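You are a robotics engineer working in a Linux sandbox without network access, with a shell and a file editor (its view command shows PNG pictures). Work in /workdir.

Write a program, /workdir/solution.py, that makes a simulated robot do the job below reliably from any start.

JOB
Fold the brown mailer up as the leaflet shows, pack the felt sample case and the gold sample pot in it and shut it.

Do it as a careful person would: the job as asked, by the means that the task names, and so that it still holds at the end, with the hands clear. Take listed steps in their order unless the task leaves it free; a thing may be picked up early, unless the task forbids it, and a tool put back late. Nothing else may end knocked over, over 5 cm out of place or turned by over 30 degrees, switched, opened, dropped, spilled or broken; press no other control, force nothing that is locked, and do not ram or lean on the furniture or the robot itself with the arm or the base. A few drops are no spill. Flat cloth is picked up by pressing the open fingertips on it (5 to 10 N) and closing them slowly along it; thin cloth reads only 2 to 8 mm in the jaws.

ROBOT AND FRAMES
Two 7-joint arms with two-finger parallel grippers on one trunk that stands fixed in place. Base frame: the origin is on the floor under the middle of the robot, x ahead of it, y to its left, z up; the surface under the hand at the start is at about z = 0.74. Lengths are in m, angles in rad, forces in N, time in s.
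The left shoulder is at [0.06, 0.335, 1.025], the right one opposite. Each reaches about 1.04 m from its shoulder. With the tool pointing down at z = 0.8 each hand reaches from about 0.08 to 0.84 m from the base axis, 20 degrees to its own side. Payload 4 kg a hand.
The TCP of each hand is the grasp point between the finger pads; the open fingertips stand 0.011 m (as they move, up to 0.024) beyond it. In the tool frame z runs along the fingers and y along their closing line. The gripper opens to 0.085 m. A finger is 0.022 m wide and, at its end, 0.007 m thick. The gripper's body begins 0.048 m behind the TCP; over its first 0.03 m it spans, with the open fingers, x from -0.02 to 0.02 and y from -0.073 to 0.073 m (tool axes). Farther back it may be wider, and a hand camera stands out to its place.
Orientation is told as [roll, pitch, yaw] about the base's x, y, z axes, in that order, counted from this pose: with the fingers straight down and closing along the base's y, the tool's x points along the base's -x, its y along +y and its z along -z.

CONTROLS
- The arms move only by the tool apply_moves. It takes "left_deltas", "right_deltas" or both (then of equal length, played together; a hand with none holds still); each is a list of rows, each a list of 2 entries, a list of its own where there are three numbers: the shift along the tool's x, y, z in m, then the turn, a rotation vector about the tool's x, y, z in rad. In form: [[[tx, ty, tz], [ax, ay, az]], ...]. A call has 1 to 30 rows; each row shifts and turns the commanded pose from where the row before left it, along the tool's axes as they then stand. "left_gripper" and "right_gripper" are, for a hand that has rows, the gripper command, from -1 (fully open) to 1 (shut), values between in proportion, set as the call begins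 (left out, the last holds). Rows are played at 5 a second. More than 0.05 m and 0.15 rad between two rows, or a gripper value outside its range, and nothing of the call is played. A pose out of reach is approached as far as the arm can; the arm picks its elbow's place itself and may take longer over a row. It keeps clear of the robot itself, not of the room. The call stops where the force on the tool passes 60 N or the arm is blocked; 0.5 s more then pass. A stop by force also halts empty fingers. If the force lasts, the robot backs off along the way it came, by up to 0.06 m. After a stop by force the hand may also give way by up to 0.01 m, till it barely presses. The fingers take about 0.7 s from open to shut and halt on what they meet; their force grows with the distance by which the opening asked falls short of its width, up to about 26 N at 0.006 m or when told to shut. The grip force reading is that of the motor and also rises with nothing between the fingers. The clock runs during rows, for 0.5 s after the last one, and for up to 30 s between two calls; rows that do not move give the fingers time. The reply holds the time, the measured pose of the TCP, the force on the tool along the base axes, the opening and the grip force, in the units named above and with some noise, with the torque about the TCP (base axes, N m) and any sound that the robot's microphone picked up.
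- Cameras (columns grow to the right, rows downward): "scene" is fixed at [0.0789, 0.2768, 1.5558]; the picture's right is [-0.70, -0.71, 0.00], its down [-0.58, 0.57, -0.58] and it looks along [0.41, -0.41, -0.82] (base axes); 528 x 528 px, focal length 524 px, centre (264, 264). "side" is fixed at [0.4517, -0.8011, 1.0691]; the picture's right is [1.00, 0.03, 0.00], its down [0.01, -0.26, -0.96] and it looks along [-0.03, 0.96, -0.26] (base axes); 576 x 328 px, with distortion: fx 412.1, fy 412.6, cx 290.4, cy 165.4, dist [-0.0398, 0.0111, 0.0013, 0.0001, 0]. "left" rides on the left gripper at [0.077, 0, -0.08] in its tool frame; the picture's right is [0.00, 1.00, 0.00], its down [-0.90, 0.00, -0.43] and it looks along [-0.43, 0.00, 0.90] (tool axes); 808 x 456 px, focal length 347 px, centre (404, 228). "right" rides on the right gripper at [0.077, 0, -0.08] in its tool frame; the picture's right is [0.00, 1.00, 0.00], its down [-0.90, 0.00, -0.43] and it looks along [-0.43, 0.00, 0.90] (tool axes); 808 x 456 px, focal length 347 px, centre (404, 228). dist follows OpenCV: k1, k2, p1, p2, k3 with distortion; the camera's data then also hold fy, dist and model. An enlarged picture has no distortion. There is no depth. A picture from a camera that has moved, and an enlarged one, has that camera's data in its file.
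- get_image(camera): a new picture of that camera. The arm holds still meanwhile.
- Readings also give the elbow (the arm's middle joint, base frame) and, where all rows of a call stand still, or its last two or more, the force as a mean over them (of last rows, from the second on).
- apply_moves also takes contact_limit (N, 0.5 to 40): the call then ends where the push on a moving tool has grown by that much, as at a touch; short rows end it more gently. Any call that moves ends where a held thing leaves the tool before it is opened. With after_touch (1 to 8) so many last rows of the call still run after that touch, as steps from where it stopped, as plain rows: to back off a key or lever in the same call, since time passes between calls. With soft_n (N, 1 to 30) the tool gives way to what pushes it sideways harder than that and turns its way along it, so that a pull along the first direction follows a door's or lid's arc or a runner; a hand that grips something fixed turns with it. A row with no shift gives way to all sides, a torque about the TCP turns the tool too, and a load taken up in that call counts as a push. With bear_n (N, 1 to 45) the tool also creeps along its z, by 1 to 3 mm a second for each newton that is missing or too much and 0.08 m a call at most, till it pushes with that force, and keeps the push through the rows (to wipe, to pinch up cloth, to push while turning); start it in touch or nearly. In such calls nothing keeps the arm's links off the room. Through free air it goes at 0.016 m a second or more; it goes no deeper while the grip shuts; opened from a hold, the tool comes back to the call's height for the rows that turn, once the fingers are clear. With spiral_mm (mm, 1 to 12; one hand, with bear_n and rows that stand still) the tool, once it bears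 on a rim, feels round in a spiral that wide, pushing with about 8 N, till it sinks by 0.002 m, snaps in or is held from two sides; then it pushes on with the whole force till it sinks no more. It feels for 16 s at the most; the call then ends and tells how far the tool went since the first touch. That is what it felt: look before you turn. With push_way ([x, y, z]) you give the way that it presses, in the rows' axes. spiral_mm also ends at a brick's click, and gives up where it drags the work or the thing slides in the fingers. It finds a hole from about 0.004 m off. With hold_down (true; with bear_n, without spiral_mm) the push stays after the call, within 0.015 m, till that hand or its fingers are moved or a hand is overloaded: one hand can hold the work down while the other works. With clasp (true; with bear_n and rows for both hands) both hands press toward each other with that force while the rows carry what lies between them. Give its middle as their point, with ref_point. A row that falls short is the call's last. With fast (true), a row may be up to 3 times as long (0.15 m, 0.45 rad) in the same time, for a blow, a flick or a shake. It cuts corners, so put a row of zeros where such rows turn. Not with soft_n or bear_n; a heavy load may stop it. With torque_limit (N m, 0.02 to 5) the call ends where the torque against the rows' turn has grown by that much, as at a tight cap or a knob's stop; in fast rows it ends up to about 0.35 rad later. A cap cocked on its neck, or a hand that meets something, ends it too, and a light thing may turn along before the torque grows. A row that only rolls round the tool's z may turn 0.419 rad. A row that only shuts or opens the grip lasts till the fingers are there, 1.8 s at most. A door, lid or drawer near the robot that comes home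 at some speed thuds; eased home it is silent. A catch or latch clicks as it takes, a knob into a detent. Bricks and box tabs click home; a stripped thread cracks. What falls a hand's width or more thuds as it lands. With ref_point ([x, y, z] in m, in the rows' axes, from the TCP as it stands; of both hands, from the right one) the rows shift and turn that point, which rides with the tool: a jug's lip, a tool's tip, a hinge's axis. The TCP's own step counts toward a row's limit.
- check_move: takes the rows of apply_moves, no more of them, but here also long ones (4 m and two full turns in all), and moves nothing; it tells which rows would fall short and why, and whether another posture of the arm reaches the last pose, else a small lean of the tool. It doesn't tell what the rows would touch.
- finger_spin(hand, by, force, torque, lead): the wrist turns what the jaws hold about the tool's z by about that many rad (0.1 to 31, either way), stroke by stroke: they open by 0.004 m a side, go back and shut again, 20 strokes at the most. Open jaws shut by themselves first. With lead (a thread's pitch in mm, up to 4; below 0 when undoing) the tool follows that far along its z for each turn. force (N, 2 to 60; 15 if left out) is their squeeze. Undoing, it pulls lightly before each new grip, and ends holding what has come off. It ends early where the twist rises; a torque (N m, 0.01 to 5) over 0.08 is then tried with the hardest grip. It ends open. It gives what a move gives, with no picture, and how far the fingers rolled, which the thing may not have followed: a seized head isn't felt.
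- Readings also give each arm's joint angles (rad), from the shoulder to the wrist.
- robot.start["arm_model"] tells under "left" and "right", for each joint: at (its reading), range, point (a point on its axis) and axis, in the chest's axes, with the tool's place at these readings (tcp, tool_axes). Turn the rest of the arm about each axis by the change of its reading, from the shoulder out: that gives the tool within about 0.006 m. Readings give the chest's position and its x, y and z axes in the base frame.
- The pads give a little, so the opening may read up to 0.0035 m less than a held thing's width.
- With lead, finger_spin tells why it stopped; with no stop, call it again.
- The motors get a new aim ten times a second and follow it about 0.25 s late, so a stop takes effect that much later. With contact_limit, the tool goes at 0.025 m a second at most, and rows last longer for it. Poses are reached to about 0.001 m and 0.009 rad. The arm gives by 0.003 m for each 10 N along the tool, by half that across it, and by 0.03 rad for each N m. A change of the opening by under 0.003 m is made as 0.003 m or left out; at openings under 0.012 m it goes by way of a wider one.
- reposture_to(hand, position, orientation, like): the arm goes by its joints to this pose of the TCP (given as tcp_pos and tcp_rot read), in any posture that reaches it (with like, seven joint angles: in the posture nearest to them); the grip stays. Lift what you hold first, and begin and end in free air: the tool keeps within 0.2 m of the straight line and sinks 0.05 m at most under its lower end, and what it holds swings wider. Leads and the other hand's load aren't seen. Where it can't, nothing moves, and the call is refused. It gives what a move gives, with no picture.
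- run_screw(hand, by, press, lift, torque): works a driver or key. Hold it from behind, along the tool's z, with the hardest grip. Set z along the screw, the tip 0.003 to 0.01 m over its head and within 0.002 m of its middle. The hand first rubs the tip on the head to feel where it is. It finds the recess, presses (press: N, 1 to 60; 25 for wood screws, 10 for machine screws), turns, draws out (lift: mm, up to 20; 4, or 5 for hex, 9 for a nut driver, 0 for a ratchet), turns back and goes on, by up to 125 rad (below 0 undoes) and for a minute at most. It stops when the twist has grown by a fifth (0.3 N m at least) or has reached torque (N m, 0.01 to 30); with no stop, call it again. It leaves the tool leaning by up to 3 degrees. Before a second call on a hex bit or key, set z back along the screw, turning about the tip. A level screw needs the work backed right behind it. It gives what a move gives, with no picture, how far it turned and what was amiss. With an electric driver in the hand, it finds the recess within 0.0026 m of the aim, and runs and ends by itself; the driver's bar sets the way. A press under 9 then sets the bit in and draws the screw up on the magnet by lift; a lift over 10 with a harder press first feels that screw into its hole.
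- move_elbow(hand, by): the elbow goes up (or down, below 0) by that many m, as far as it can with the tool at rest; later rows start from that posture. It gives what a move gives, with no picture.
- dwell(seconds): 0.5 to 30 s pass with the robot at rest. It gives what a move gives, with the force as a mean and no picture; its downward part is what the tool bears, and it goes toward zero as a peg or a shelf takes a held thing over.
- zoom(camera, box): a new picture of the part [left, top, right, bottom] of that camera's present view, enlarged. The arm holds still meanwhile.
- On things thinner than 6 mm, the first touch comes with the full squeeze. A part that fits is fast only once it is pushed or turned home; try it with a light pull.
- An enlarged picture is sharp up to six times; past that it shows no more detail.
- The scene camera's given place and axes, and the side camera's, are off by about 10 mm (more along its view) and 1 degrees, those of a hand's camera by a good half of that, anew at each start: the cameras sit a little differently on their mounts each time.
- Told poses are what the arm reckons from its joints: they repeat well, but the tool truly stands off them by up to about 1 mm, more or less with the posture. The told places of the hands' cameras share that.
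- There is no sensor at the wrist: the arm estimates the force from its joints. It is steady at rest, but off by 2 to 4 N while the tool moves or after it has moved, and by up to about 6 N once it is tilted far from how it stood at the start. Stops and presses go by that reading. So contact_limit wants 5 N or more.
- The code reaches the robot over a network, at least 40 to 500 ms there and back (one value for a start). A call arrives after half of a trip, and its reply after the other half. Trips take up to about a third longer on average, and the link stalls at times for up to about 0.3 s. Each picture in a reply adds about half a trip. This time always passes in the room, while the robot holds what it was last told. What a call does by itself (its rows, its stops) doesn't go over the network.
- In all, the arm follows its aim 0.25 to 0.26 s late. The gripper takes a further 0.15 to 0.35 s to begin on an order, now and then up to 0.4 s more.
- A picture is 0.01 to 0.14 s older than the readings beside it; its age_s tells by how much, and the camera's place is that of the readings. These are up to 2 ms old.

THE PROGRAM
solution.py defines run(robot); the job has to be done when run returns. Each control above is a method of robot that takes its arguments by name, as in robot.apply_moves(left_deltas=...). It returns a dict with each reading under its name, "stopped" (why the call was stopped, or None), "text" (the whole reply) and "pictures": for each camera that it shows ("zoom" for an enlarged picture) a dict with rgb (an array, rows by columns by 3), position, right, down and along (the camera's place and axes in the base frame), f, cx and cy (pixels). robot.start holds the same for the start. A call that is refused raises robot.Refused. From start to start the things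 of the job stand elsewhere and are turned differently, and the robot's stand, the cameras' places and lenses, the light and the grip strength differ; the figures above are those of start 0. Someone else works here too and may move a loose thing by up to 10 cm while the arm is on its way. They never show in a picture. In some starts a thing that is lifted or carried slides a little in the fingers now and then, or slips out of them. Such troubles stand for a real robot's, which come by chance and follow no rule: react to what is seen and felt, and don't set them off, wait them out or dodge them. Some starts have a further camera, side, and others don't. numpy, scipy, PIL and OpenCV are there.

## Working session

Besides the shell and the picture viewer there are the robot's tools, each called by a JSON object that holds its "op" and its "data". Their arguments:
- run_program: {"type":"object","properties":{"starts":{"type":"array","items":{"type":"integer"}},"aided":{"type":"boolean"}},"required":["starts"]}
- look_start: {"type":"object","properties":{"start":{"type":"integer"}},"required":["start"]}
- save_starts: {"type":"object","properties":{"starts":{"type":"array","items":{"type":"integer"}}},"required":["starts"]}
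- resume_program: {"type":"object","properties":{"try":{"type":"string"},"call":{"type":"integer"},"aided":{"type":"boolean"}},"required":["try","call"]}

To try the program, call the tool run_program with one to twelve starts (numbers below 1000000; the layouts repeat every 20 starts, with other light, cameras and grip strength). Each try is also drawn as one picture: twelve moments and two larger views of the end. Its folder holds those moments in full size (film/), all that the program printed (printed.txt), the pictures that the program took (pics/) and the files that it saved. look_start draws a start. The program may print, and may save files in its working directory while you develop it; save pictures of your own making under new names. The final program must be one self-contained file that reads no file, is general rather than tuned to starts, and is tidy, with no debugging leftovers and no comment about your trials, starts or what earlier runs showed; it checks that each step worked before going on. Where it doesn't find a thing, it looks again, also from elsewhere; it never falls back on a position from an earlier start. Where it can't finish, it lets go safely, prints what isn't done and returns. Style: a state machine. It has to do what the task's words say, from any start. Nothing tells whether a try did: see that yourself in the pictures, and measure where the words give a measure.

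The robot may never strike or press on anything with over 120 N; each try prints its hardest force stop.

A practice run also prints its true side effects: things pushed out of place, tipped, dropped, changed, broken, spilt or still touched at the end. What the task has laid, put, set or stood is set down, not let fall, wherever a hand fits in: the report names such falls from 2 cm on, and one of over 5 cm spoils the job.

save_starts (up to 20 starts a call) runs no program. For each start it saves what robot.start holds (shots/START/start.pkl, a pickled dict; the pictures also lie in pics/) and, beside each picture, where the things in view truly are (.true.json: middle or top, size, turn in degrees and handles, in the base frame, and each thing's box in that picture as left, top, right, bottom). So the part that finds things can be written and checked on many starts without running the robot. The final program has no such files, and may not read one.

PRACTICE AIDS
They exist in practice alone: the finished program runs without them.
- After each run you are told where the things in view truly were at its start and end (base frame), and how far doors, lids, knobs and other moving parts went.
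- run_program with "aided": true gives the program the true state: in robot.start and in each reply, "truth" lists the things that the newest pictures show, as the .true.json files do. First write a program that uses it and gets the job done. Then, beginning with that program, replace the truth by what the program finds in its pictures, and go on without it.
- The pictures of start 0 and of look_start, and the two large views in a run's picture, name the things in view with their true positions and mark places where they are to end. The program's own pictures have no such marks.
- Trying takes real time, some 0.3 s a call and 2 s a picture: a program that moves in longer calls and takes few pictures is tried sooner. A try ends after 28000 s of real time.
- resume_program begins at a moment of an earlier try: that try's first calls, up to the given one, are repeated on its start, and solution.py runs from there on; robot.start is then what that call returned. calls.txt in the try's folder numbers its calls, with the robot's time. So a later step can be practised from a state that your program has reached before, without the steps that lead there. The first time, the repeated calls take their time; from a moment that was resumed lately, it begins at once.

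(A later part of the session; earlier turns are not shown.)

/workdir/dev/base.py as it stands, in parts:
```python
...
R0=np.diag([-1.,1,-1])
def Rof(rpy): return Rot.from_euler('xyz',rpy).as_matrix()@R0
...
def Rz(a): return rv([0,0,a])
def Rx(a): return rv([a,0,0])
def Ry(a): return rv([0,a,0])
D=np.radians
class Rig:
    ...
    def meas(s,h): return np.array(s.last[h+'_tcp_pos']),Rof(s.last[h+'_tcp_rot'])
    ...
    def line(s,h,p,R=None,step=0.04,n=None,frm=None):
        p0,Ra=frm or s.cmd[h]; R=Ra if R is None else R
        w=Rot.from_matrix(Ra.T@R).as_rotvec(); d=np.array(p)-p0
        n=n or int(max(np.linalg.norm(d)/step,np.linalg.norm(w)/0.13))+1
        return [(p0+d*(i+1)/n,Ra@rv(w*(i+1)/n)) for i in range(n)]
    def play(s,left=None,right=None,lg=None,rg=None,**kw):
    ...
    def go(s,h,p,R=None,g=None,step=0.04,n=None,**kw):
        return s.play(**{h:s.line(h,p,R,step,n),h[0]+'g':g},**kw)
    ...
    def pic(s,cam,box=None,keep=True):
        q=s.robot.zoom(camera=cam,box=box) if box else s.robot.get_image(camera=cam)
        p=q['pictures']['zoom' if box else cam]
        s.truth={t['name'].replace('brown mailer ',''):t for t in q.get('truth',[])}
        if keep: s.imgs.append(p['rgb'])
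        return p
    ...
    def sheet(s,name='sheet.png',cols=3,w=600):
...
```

View /workdir/runs/017_start14/sheet.png

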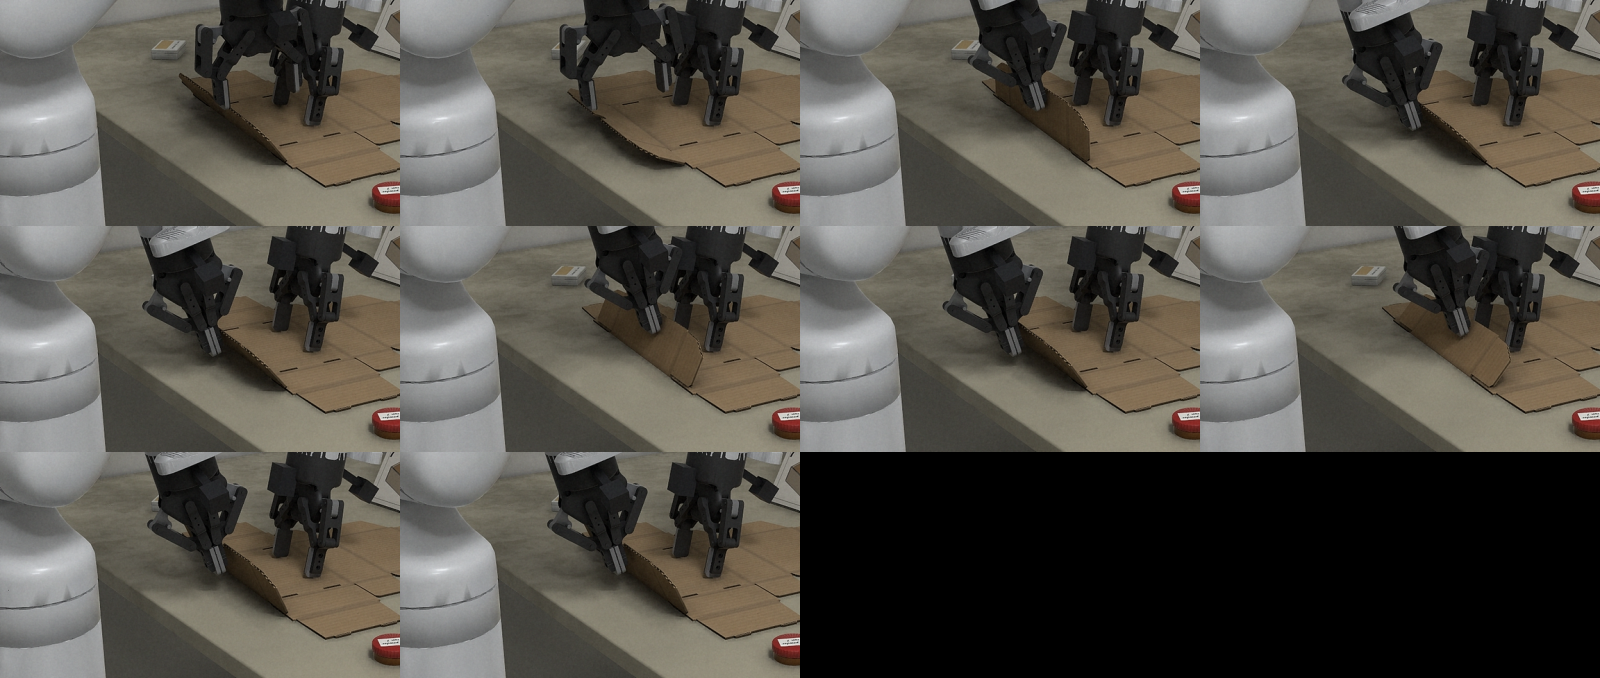

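```bash
cd /workdir; cat runs/017_start14/calls.txt | tr '\n' ';'; cat > dev/e3.py <<'E'
def run(robot):
    g=Rig(robot)
    c=np.array([0.468,-0.019,0]); B=Rz(D(-96.2))
    W=lambda x,y,z: c+B@np.array([x,y,0])/1000+[0,0,0.74+z/1000]
    def look(tag,cam='side',box=[170,150,290,250]):
        r=g.last; g.pic(cam,box); b=g.truth['brown mailer']
        print(tag,r['time'],np.round(B.T@(g.meas('right')[0]+off-c-[0,0,0.74])*1000,1),r['right_ft_force'],r['left_ft_force'],{k:t['now'] for k,t in g.truth.items() if abs(t.get('now',0))>1},b['centre'],b['yaw'],b['tilt'])
    R=Rz(D(-6.2))@Rx(D(20))@Ry(D(-15))@Rz(D(90))@R0
    off=R@np.array([0.011,-0.008,0.024])
    P=lambda y,z,x=72: W(x,y,z)-off
    def push(a,r=45): return (P(-56.5-r*np.cos(D(a))-1.4*np.sin(D(a)),1.4+r*np.sin(D(a))-1.4*np.cos(D(a))),R)
    g.go('right',P(-100,30),R)
    g.play(right=[push(a) for a in (45,60,75,90,105,120)]); look('120')
    g.last=robot.dwell(seconds=20); look('20s')
    g.play(right=[push(a) for a in (105,90,75,60,45,30)]+[(P(-110,25),R)]); look('release')
    g.play(right=[push(a) for a in (45,60,75,90,105,120,130,140)]); look('140')
    g.play(right=[push(a) for a in (150,160)]); look('160')
    g.play(right=[push(a) for a in (168,175)]); look('175')
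    g.play(right=[push(a) for a in (160,140,120,105,90,75,60,45)]+[(P(-110,30),R)]); look('release')
    g.sheet(cols=4,w=400)
E
cat dev/base.py dev/e3.py > solution.py
```

```text
1 3.4 s apply_moves;2 6.6 s apply_moves;3 7.9 s apply_moves;4 9.5 s apply_moves;5 11.0 s apply_moves;6 14.2 s apply_moves;7 16.0 s apply_moves;8 16.2 s zoom;9 17.5 s apply_moves;10 17.7 s zoom;11 19.3 s apply_moves;12 20.6 s apply_moves;13 20.7 s zoom;14 22.4 s apply_moves;15 22.6 s zoom;16 24.2 s apply_moves;17 26.0 s apply_moves;18 27.4 s apply_moves;19 29.5 s apply_moves;20 29.7 s zoom;21 32.0 s apply_moves;22 32.1 s zoom;23 36.9 s dwell;24 37.0 s zoom;25 38.9 s apply_moves;26 39.1 s zoom;27 41.0 s apply_moves;28 41.2 s zoom;29 43.5 s apply_moves;30 43.7 s zoom;31 46.0 s apply_moves;32 46.1 s zoom;33 56.9 s dwell;34 57.1 s zoom;
```

{"op": "resume_program", "data": {"try": "017_start14", "call": 31, "aided": true}}

```text
start 14: the program ran to its end; ended at 82 s after 15 calls; force stops 0; side effects: assay box is still touched; picture: runs/018_start14/film.png
truly, at the start (base frame, m): brown mailer middle [0.466, -0.018, 0.741], turned -97.0 degrees; felt sample case middle [0.491, 0.345, 0.748], turned 49.0 degrees; brown mailer inside top [0.47, -0.018, 0.743], turned -97.0 degrees; gold sample pot middle [0.426, -0.306, 0.748], turned 153.0 degrees; brown mailer left inner wall middle [0.488, 0.169, 0.741], turned to 0.0 degrees (shut 90.0, open 0.0); brown mailer left wall top middle [0.484, 0.137, 0.741], turned to 0.0 degrees (shut 90.0, open 0.0); brown mailer left outer wall middle [0.481, 0.105, 0.741], turned to -0.0 degrees (shut 90.0, open 0.0); brown mailer left back ear middle [0.564, 0.087, 0.741], turned to 0.0 degrees (shut 90.0, open 0.0);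 brown mailer left front ear middle [0.396, 0.106, 0.741], turned to -0.0 degrees (shut 90.0, open 0.0); brown mailer left lid wing middle [0.649, 0.066, 0.741], turned to 0.0 degrees (shut 90.0, open 0.0); brown mailer right inner wall middle [0.445, -0.205, 0.741], turned to 0.0 degrees (shut 90.0, open 0.0); brown mailer right wall top middle [0.448, -0.172, 0.741], turned to 0.0 degrees (shut 90.0, open 0.0); brown mailer back wall middle [0.552, -0.028, 0.741], turned to -0.0 degrees (shut 90.0, open 0.0); brown mailer right outer wall middle [0.452, -0.14, 0.741], turned to -0.0 degrees (shut 90.0, open 0.0); brown mailer right back ear middle [0.537, -0.141, 0.741], turned to 0.0 degrees (shut 90.0, open 0.0); brown mailer front wall middle [0.381, -0.008, 0.741], turned to 0.0 degrees (shut 90.0, open 0.0)
truly, at the end (base frame, m): brown mailer middle [0.468, -0.019, 0.741], turned -96.0 degrees; felt sample case middle [0.491, 0.345, 0.748], turned 49.0 degrees; brown mailer inside top [0.472, -0.02, 0.743], turned -96.0 degrees; gold sample pot middle [0.426, -0.306, 0.748], turned 153.0 degrees; brown mailer right front ear middle [0.383, -0.12, 0.768], turned to -39.0 degrees (shut 90.0, open 0.0); brown mailer back wall middle [0.554, -0.028, 0.741], turned to 0.0 degrees (shut 90.0, open 0.0); brown mailer front wall middle [0.41, -0.013, 0.771], turned to 85.8 degrees (shut 90.0, open 0.0); brown mailer right outer wall middle [0.455, -0.141, 0.742], turned to 0.3 degrees (shut 90.0, open 0.0); brown mailer left outer wall middle [0.481, 0.103, 0.741], turned to 0.0 degrees (shut 90.0, open 0.0); brown mailer right back ear middle [0.54, -0.142, 0.742], turned to 0.1 degrees (shut 90.0, open 0.0); brown mailer left back ear middle [0.565, 0.086, 0.742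], turned to 0.0 degrees (shut 90.0, open 0.0); brown mailer lid middle [0.638, -0.038, 0.742], turned to -0.0 degrees (shut 90.0, open 0.0); brown mailer left front ear middle [0.406, 0.098, 0.768], turned to -39.0 degrees (shut 90.0, open 0.0); brown mailer right wall top middle [0.451, -0.174, 0.742], turned to -0.0 degrees (shut 90.0, open 0.0); brown mailer left wall top middle [0.485, 0.136, 0.742], turned to -0.0 degrees (shut 90.0, open 0.0); brown mailer right inner wall middle [0.448, -0.206, 0.742], turned to -0.0 degrees (shut 90.0, open 0.0)
truly, parts that move: brown mailer left inner wall turns from 90 (shut) to 0 (open) degrees: 0 at the start, 0 to 0 on the way, 0 at the end; brown mailer left wall top turns from 90 (shut) to 0 (open) degrees: 0 at the start, 0 to 0 on the way, -0 at the end; brown mailer left outer wall turns from 90 (shut) to 0 (open) degrees: -0 at the start, -0 to -0 on the way, 0 at the end; brown mailer left back ear turns from 90 (shut) to 0 (open) degrees: 0 at the start, 0 to 0 on the way, 0 at the end; brown mailer left front ear turns from 90 (shut) to 0 (open) degrees: -0 at the start, -78.9 to -0 on the way, -39 at the end; brown mailer left lid wing turns from 90 (shut) to 0 (open) degrees: 0 at the start, 0 to 0 on the way, 0 at the end; brown mailer right inner wall turns from 90 (shut) to 0 (open) degrees: 0 at the start, 0 to 0 on the way, -0 at the end; brown mailer right wall top turns from 90 (shut) to 0 (open) degrees: 0 at the start, 0 to 0 on the way, -0 at the end
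120 49.5 [ 71.3 -34.9  41.5] [-2.4, -1.6, 1.7] [0.7, 4.2, 35.1] {'front wall': 116.4} [0.468, -0.019, 0.741] -96.0 0
20s 70.4 [ 71.5 -35.4  41.2] [-2.6, -1.8, 1.3] [0.9, 4.0, 35.0] {'front wall': 116.1} [0.468, -0.019, 0.741] -96.0 0
release 72.8 [  71.5 -109.6   24.9] [0.0, -0.8, -0.5] [1.0, 4.3, 35.0] {'front wall': 67.3} [0.468, -0.019, 0.741] -96.0 0
140 75.3 [ 71.8 -22.8  32.9] [-2.2, -1.8, 4.7] [1.0, 3.9, 34.9] {'front wall': 134.8} [0.468, -0.019, 0.741] -96.0 0
  !off right 0.0093
160 76.7 [ 71.2 -17.4  27. ] [-9.4, -3.4, 22.4] [1.3, 3.7, 34.3] {'right front ear': -23.2, 'front wall': 146.1, 'left front ear': -23.2} [0.468, -0.019, 0.741] -96.0 0
  !off right 0.0094
175 78.0 [ 71.5 -11.8  16.1] [-9.5, -6.2, 38.4] [1.8, 3.5, 34.4] {'right front ear': -78.9, 'front wall': 162.1, 'left front ear': -78.9} [0.468, -0.019, 0.741] -96.0 0
  !off right 0.0177
release 81.5 [  73.1 -107.3   12.5] [0.4, 0.1, 0.7] [0.7, 3.8, 35.0] {'right front ear': -39.0, 'front wall': 85.8, 'left front ear': -39.0} [0.468, -0.019, 0.741] -96.0 0
```

```bash
cd /workdir; cat > dev/e4.py <<'E'
def run(robot):
    g=Rig(robot)
    cam=robot.start['pictures']['side']
    def zb(p,half):
        d=np.array(p)-cam['position']; z=d@cam['along']; u=d@cam['right']/z*cam['f']+cam['cx']; v=d@cam['down']/z*cam['f']+cam['cy']
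        h=half/z*cam['f']; return [max(0,int(u-h*1.75)),max(0,int(v-h)),min(575,int(u+h*1.75)),min(327,int(v+h))]
    out=[]
    g.go('left',[0.4,0.45,1.1])
    p=np.array([0.44,-0.2,0.9])
    for yaw,grip in ((0,-1),(90,-1),(90,1),(90,0)):
        R=Rx(D(-12))@Rz(D(yaw))@R0
        g.go('right',p,R,g=grip,n=14)
        for k,half in ((0.1,0.14),(0.025,0.06)):
            if k==0.1 and grip==0: continue
            out.append((g.meas('right'),g.pic('side',zb(p-R[:,2]*k,half))))
    pickle.dump(out,open('hand.pkl','wb'))
    g.sheet(cols=3,w=576)
    c=np.array([0.378,-0.091,0]); B=Rz(D(-80.8))
    W=lambda x,y,z: c+B@np.array([x,y,0])/1000+[0,0,0.74+z/1000]
    pics=[]
    for (x,y,yaw,z) in ((60,100,0,230),(160,40,90,170),(60,180,90,170),(80,-40,90,170),(0,80,90,330),(0,80,180,330)):
        R=Rz(D(9+yaw))@Rof([0,0.2,0])
        g.go('right',W(x,y,z)-R@[0.077,0,-0.08]-(R@[-0.43,0,0.9])*[1,1,0]*z/1000,R,g=-1)
        pics.append(g.pic('right'))
    pickle.dump(pics,open('tops.pkl','wb'))
    g.sheet('s2.png',cols=2,w=808)
E
cat dev/base.py dev/e4.py > solution.py
```

```text
(no output)
```

{"op": "run_program", "data": {"starts": [0]}}

```text
start 0: the program ran to its end; ended at 31 s after 24 calls; force stops 0; side effects: none; picture: runs/019_start0/film.png
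truly, at the start (base frame, m): brown mailer middle [0.378, -0.091, 0.741], turned -81.0 degrees; felt sample case middle [0.473, 0.232, 0.748], turned 121.0 degrees; brown mailer inside top [0.382, -0.09, 0.743], turned -81.0 degrees; gold sample pot middle [0.528, -0.282, 0.748], turned -175.0 degrees; brown mailer left lid wing middle [0.53, 0.039, 0.741], turned to 0.0 degrees (shut 90.0, open 0.0); brown mailer left back ear middle [0.443, 0.036, 0.741], turned to 0.0 degrees (shut 90.0, open 0.0); brown mailer right inner wall middle [0.409, -0.277, 0.741], turned to 0.0 degrees (shut 90.0, open 0.0); brown mailer left inner wall middle [0.347, 0.094, 0.741], turned to 0.0 degrees (shut 90.0, open 0.0); brown mailer right wall top middle [0.403, -0.245, 0.741], turned to 0.0 degrees (shut 90.0, open 0.0); brown mailer left wall top middle [0.352, 0.063, 0.741], turned to 0.0 degrees (shut 90.0, open 0.0); brown mailer left outer wall middle [0.358, 0.03, 0.741], turned to -0.0 degrees (shut 90.0, open 0.0); brown mailer right outer wall middle [0.398, -0.212, 0.741], turned to -0.0 degrees (shut 90.0, open 0.0); brown mailer right back ear middle [0.48, -0.191, 0.741], turned to 0.0 degrees (shut 90.0, open 0.0); brown mailer lid middle [0.546, -0.063, 0.741], turned to -0.0 degrees (shut 90.0, open 0.0); brown mailer tuck flap middle [0.626, -0.05, 0.741], turned to -0.0 degrees (shut 90.0, open 0.0); brown mailer right front ear middle [0.313, -0.218, 0.741], turned to -0.0 degrees (shut 90.0, open 0.0)
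truly, at the end (base frame, m): brown mailer middle [0.378, -0.091, 0.741], turned -81.0 degrees; felt sample case middle [0.473, 0.232, 0.748], turned 121.0 degrees; brown mailer inside top [0.382, -0.09, 0.743], turned -81.0 degrees; gold sample pot middle [0.528, -0.282, 0.748], turned -175.0 degrees; brown mailer back wall middle [0.463, -0.077, 0.741], turned to -0.0 degrees (shut 90.0, open 0.0); brown mailer right outer wall middle [0.398, -0.212, 0.741], turned to -0.0 degrees (shut 90.0, open 0.0); brown mailer right back ear middle [0.48, -0.191, 0.741], turned to 0.0 degrees (shut 90.0, open 0.0); brown mailer front wall middle [0.293, -0.105, 0.741], turned to 0.0 degrees (shut 90.0, open 0.0); brown mailer right wall top middle [0.403, -0.245, 0.741], turned to 0.0 degrees (shut 90.0, open 0.0); brown mailer right front ear middle [0.313, -0.218, 0.741], turned to -0.0 degrees (shut 90.0, open 0.0); brown mailer lid middle [0.546, -0.063, 0.741], turned to -0.0 degrees (shut 90.0, open 0.0); brown mailer right inner wall middle [0.409, -0.277, 0.741], turned to 0.0 degrees (shut 90.0, open 0.0); brown mailer right lid wing middle [0.564, -0.165, 0.741], turned to 0.0 degrees (shut 90.0, open 0.0); brown mailer left outer wall middle [0.358, 0.03, 0.741], turned to -0.0 degrees (shut 90.0, open 0.0); brown mailer left back ear middle [0.443, 0.036, 0.741], turned to 0.0 degrees (shut 90.0, open 0.0); brown mailer left front ear middle [0.276, 0.008, 0.741], turned to -0.0 degrees (shut 90.0, open 0.0)
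truly, parts that move: brown mailer left lid wing turns from 90 (shut) to 0 (open) degrees: 0 at the start, 0 to 0 on the way, 0 at the end; brown mailer left back ear turns from 90 (shut) to 0 (open) degrees: 0 at the start, 0 to 0 on the way, 0 at the end; brown mailer right inner wall turns from 90 (shut) to 0 (open) degrees: 0 at the start, 0 to 0 on the way, 0 at the end; brown mailer left inner wall turns from 90 (shut) to 0 (open) degrees: 0 at the start, 0 to 0 on the way, 0 at the end; brown mailer right wall top turns from 90 (shut) to 0 (open) degrees: 0 at the start, 0 to 0 on the way, 0 at the end; brown mailer left wall top turns from 90 (shut) to 0 (open) degrees: 0 at the start, 0 to 0 on the way, 0 at the end; brown mailer left outer wall turns from 90 (shut) to 0 (open) degrees: -0 at the start, -0 to -0 on the way, -0 at the end; brown mailer right outer wall turns from 90 (shut) to 0 (open) degrees: -0 at the start, -0 to -0 on the way, -0 at the end
  # right hand out of reach, approached as far as the arm can: row 13 (row 13: joint 6, 7 at its end (1 is at the shoulder); short by 0.009 m and 0.122 rad)
  !off right 0.0097
  # right hand out of reach, approached as far as the arm can: row 1 (row 1: joint 6, 7 at its end (1 is at the shoulder); short by 0.03 m and 0.035 rad)
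  !off right 0.1627
  # right hand out of reach, approached as far as the arm can: row 4 (row 4: joint 6, 7 at its end (1 is at the shoulder); short by 0.024 m and 0.0 rad)
  !off right 0.0909
  # right hand out of reach, approached as far as the arm can: row 1 (row 1: joint 6, 7 at its end (1 is at the shoulder); short by 0.009 m and 0.122 rad)
  !off right 0.1098
```

```bash
cd /workdir; cat > dev/handpics.py <<'E'
import pickle,numpy as np,cv2
from PIL import Image
out=pickle.load(open('runs/019_start0/hand.pkl','rb'))
def plane(k,ax,a0,a1,z0,z1,s):
    (p,R),pic=out[k]
    A,Z=np.meshgrid(np.arange(a0,a1,1/s),np.arange(z0,z1,1/s))
    P=p+A[...,None]/1000*R[:,ax]+Z[...,None]/1000*R[:,2]-pic['position']
    d=P@pic['along']; u=P@pic['right']/d*pic['f']+pic['cx']-.5; v=P@pic['down']/d*pic['f']+pic['cy']-.5
    o=cv2.remap(pic['rgb'],u.astype('f'),v.astype('f'),cv2.INTER_CUBIC)
    o=(255*(o/255.)**0.55).astype('uint8')
    st=20
    for a in range(int(np.ceil(a0/st)*st),a1,st): cv2.line(o,(int((a-a0)*s),0),(int((a-a0)*s),o.shape[0]),(255,255,0) if a==0 else (0,160,255),1); cv2.putText(o,str(a),(int((a-a0)*s)+2,12),0,0.4,(255,0,0))
    for z in range(int(np.ceil(z0/st)*st),z1,st): cv2.line(o,(0,int((z-z0)*s)),(o.shape[1],int((z-z0)*s)),(255,255,0) if z==0 else (0,160,255),1); cv2.putText(o,str(z),(2,int((z-z0)*s)-2),0,0.4,(255,0,0))
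    return o
a=np.hstack([plane(0,0,-90,130,-250,50,2.5),plane(2,1,-110,110,-250,50,2.5),plane(4,1,-110,110,-250,50,2.5)])
b=np.hstack([plane(1,0,-55,55,-80,40,5),plane(5,1,-55,55,-80,40,5),plane(6,1,-55,55,-80,40,5)])
Image.fromarray(np.vstack([a,b])).save('t.png')
E
python3 dev/handpics.py
```

```text
(no output)
```

View /workdir/t.png

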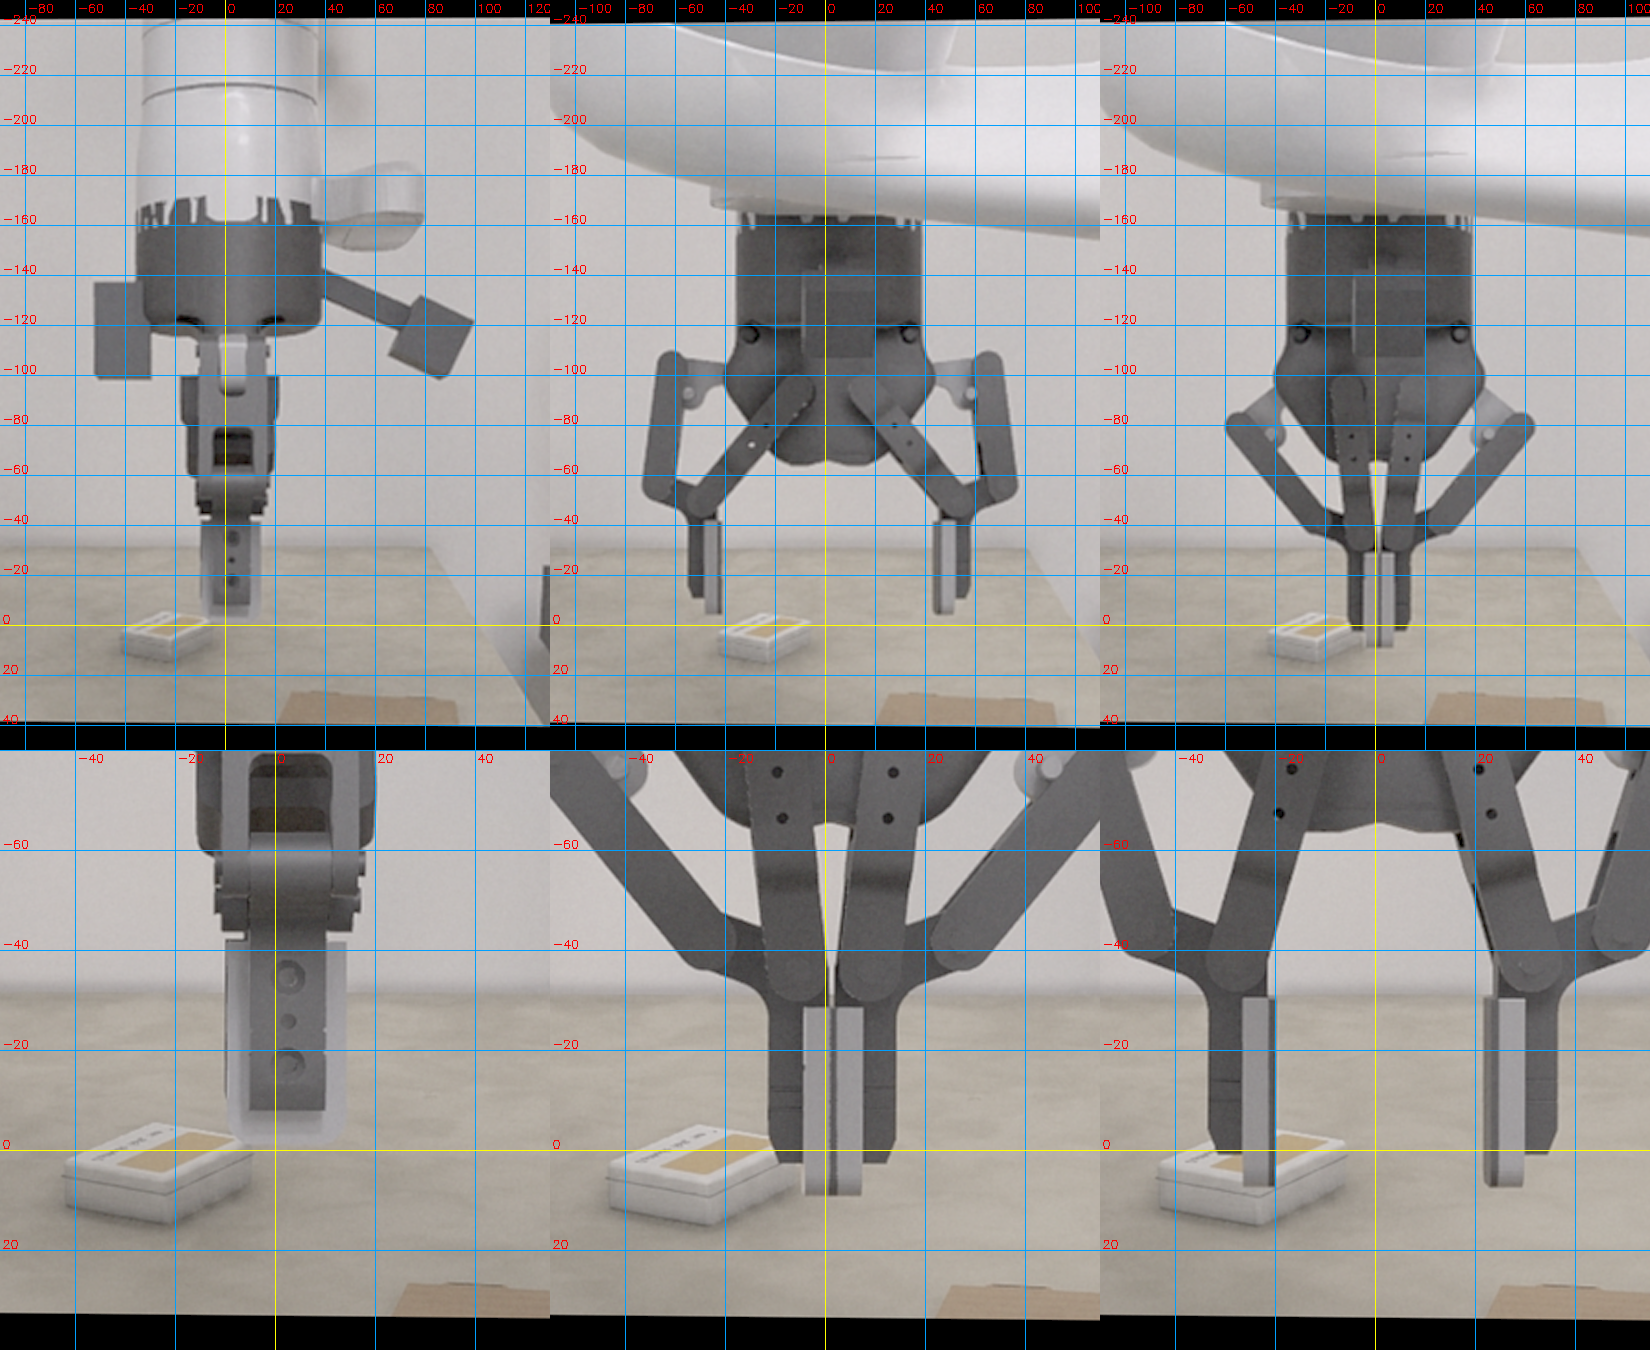

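```bash
cd /workdir; ls; ls dev runs; cat dev/base.py
```

```text
dev
m0.png
m1.png
pics
runs
shots
solution.py
start0
t.png
dev:
base.py
e1.py
e2.py
e3.py
e4.py
geo.py
handpics.py
rect.py
true_poses.npy

runs:
002_start14
003_start14
004_start14
005_start14
006_start14
007_start14
008_start14
009_start14
010_start14
011_start14
012_start14
013_start14
014_start14
015_start14
016_start14
017_start14
018_start14
019_start0
import numpy as np, json, pickle, time
import cv2
from PIL import Image
from scipy.spatial.transform import Rotation as Rot
R0=np.diag([-1.,1,-1])
def Rof(rpy): return Rot.from_euler('xyz',rpy).as_matrix()@R0
def rv(v): return Rot.from_rotvec(v).as_matrix()
def Rz(a): return rv([0,0,a])
def Rx(a): return rv([a,0,0])
def Ry(a): return rv([0,a,0])
D=np.radians
class Rig:
    def __init__(s,robot):
        s.robot=robot; s.last=robot.start
        s.cmd={}; s.n=0; s.imgs=[]
        if 'left_tcp_pos' not in s.last: s.last=robot.dwell(seconds=0.5)
        for h in('left','right'): s.sync(h)
    def meas(s,h): return np.array(s.last[h+'_tcp_pos']),Rof(s.last[h+'_tcp_rot'])
    def sync(s,h): s.cmd[h]=s.meas(h)
    def rows(s,h,path):
        p,R=s.cmd[h]; out=[]
        for q,Q in path:
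            out.append([list(map(float,R.T@(q-p))),list(map(float,Rot.from_matrix(R.T@Q).as_rotvec()))]); p,R=q,Q
        return out
    def line(s,h,p,R=None,step=0.04,n=None,frm=None):
        p0,Ra=frm or s.cmd[h]; R=Ra if R is None else R
        w=Rot.from_matrix(Ra.T@R).as_rotvec(); d=np.array(p)-p0
        n=n or int(max(np.linalg.norm(d)/step,np.linalg.norm(w)/0.13))+1
        return [(p0+d*(i+1)/n,Ra@rv(w*(i+1)/n)) for i in range(n)]
    def play(s,left=None,right=None,lg=None,rg=None,**kw):
        paths={h:list(p) for h,p in(('left',left),('right',right)) if p}
        n=max(len(p) for p in paths.values())
        for p in paths.values(): p+= [p[-1]]*(n-len(p))
        for i in range(0,n,30):
            a=dict(kw)
            for h,p in paths.items():
                a[h+'_deltas']=s.rows(h,p[i:i+30]); s.cmd[h]=p[i:i+30][-1]
            if i==0:
                if lg is not None: a['left_gripper']=lg
                if rg is not None: a['right_gripper']=rg
            s.last=s.robot.apply_moves(**a)
            for l in s.last['text'].split('\n'):
                if not l.startswith(('time','left_','right_','chest','left joints','right joints')): print('  #',l[:220])
            for h in paths:
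                e=np.linalg.norm(s.meas(h)[0]-s.cmd[h][0])
                if e>0.008 and not s.last['stopped']: print('  !off',h,round(e,4)); s.sync(h)
            if s.last['stopped'] or 'bear_n' in kw:
                for h in paths: s.sync(h)
                if s.last['stopped']: break
        return s.last
    def go(s,h,p,R=None,g=None,step=0.04,n=None,**kw):
        return s.play(**{h:s.line(h,p,R,step,n),h[0]+'g':g},**kw)
    def show(s,tag=''):
        r=s.last
        print(tag,'t',r['time'],*[f"{h[0]} {r[h+'_tcp_pos']} {r[h+'_tcp_rot']} F{r[h+'_ft_force']} w{r[h+'_gripper_width']}" for h in('left','right')], r.get('sound',''))
    def pic(s,cam,box=None,keep=True):
        q=s.robot.zoom(camera=cam,box=box) if box else s.robot.get_image(camera=cam)
        p=q['pictures']['zoom' if box else cam]
        s.truth={t['name'].replace('brown mailer ',''):t for t in q.get('truth',[])}
        if keep: s.imgs.append(p['rgb'])
        return p
    def angles(s):
        print('   ',{''.join(w[0] for w in k.split()):t['now'] for k,t in s.truth.items() if 'now' in t})
    def sheet(s,name='sheet.png',cols=3,w=600):
        ims=[cv2.resize(i,(w,int(i.shape[0]*w/i.shape[1])),interpolation=cv2.INTER_AREA) for i in s.imgs]
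        if not ims: return
        rows=[]
        for k in range(0,len(ims),cols):
            H=max(i.shape[0] for i in ims[k:k+cols]); r=np.zeros((H,w*cols,3),np.uint8)
            for j,i in enumerate(ims[k:k+cols]): r[:i.shape[0],j*w:(j+1)*w]=i
            rows.append(r)
        Image.fromarray(np.vstack(rows)).save(name); s.imgs=[]
```

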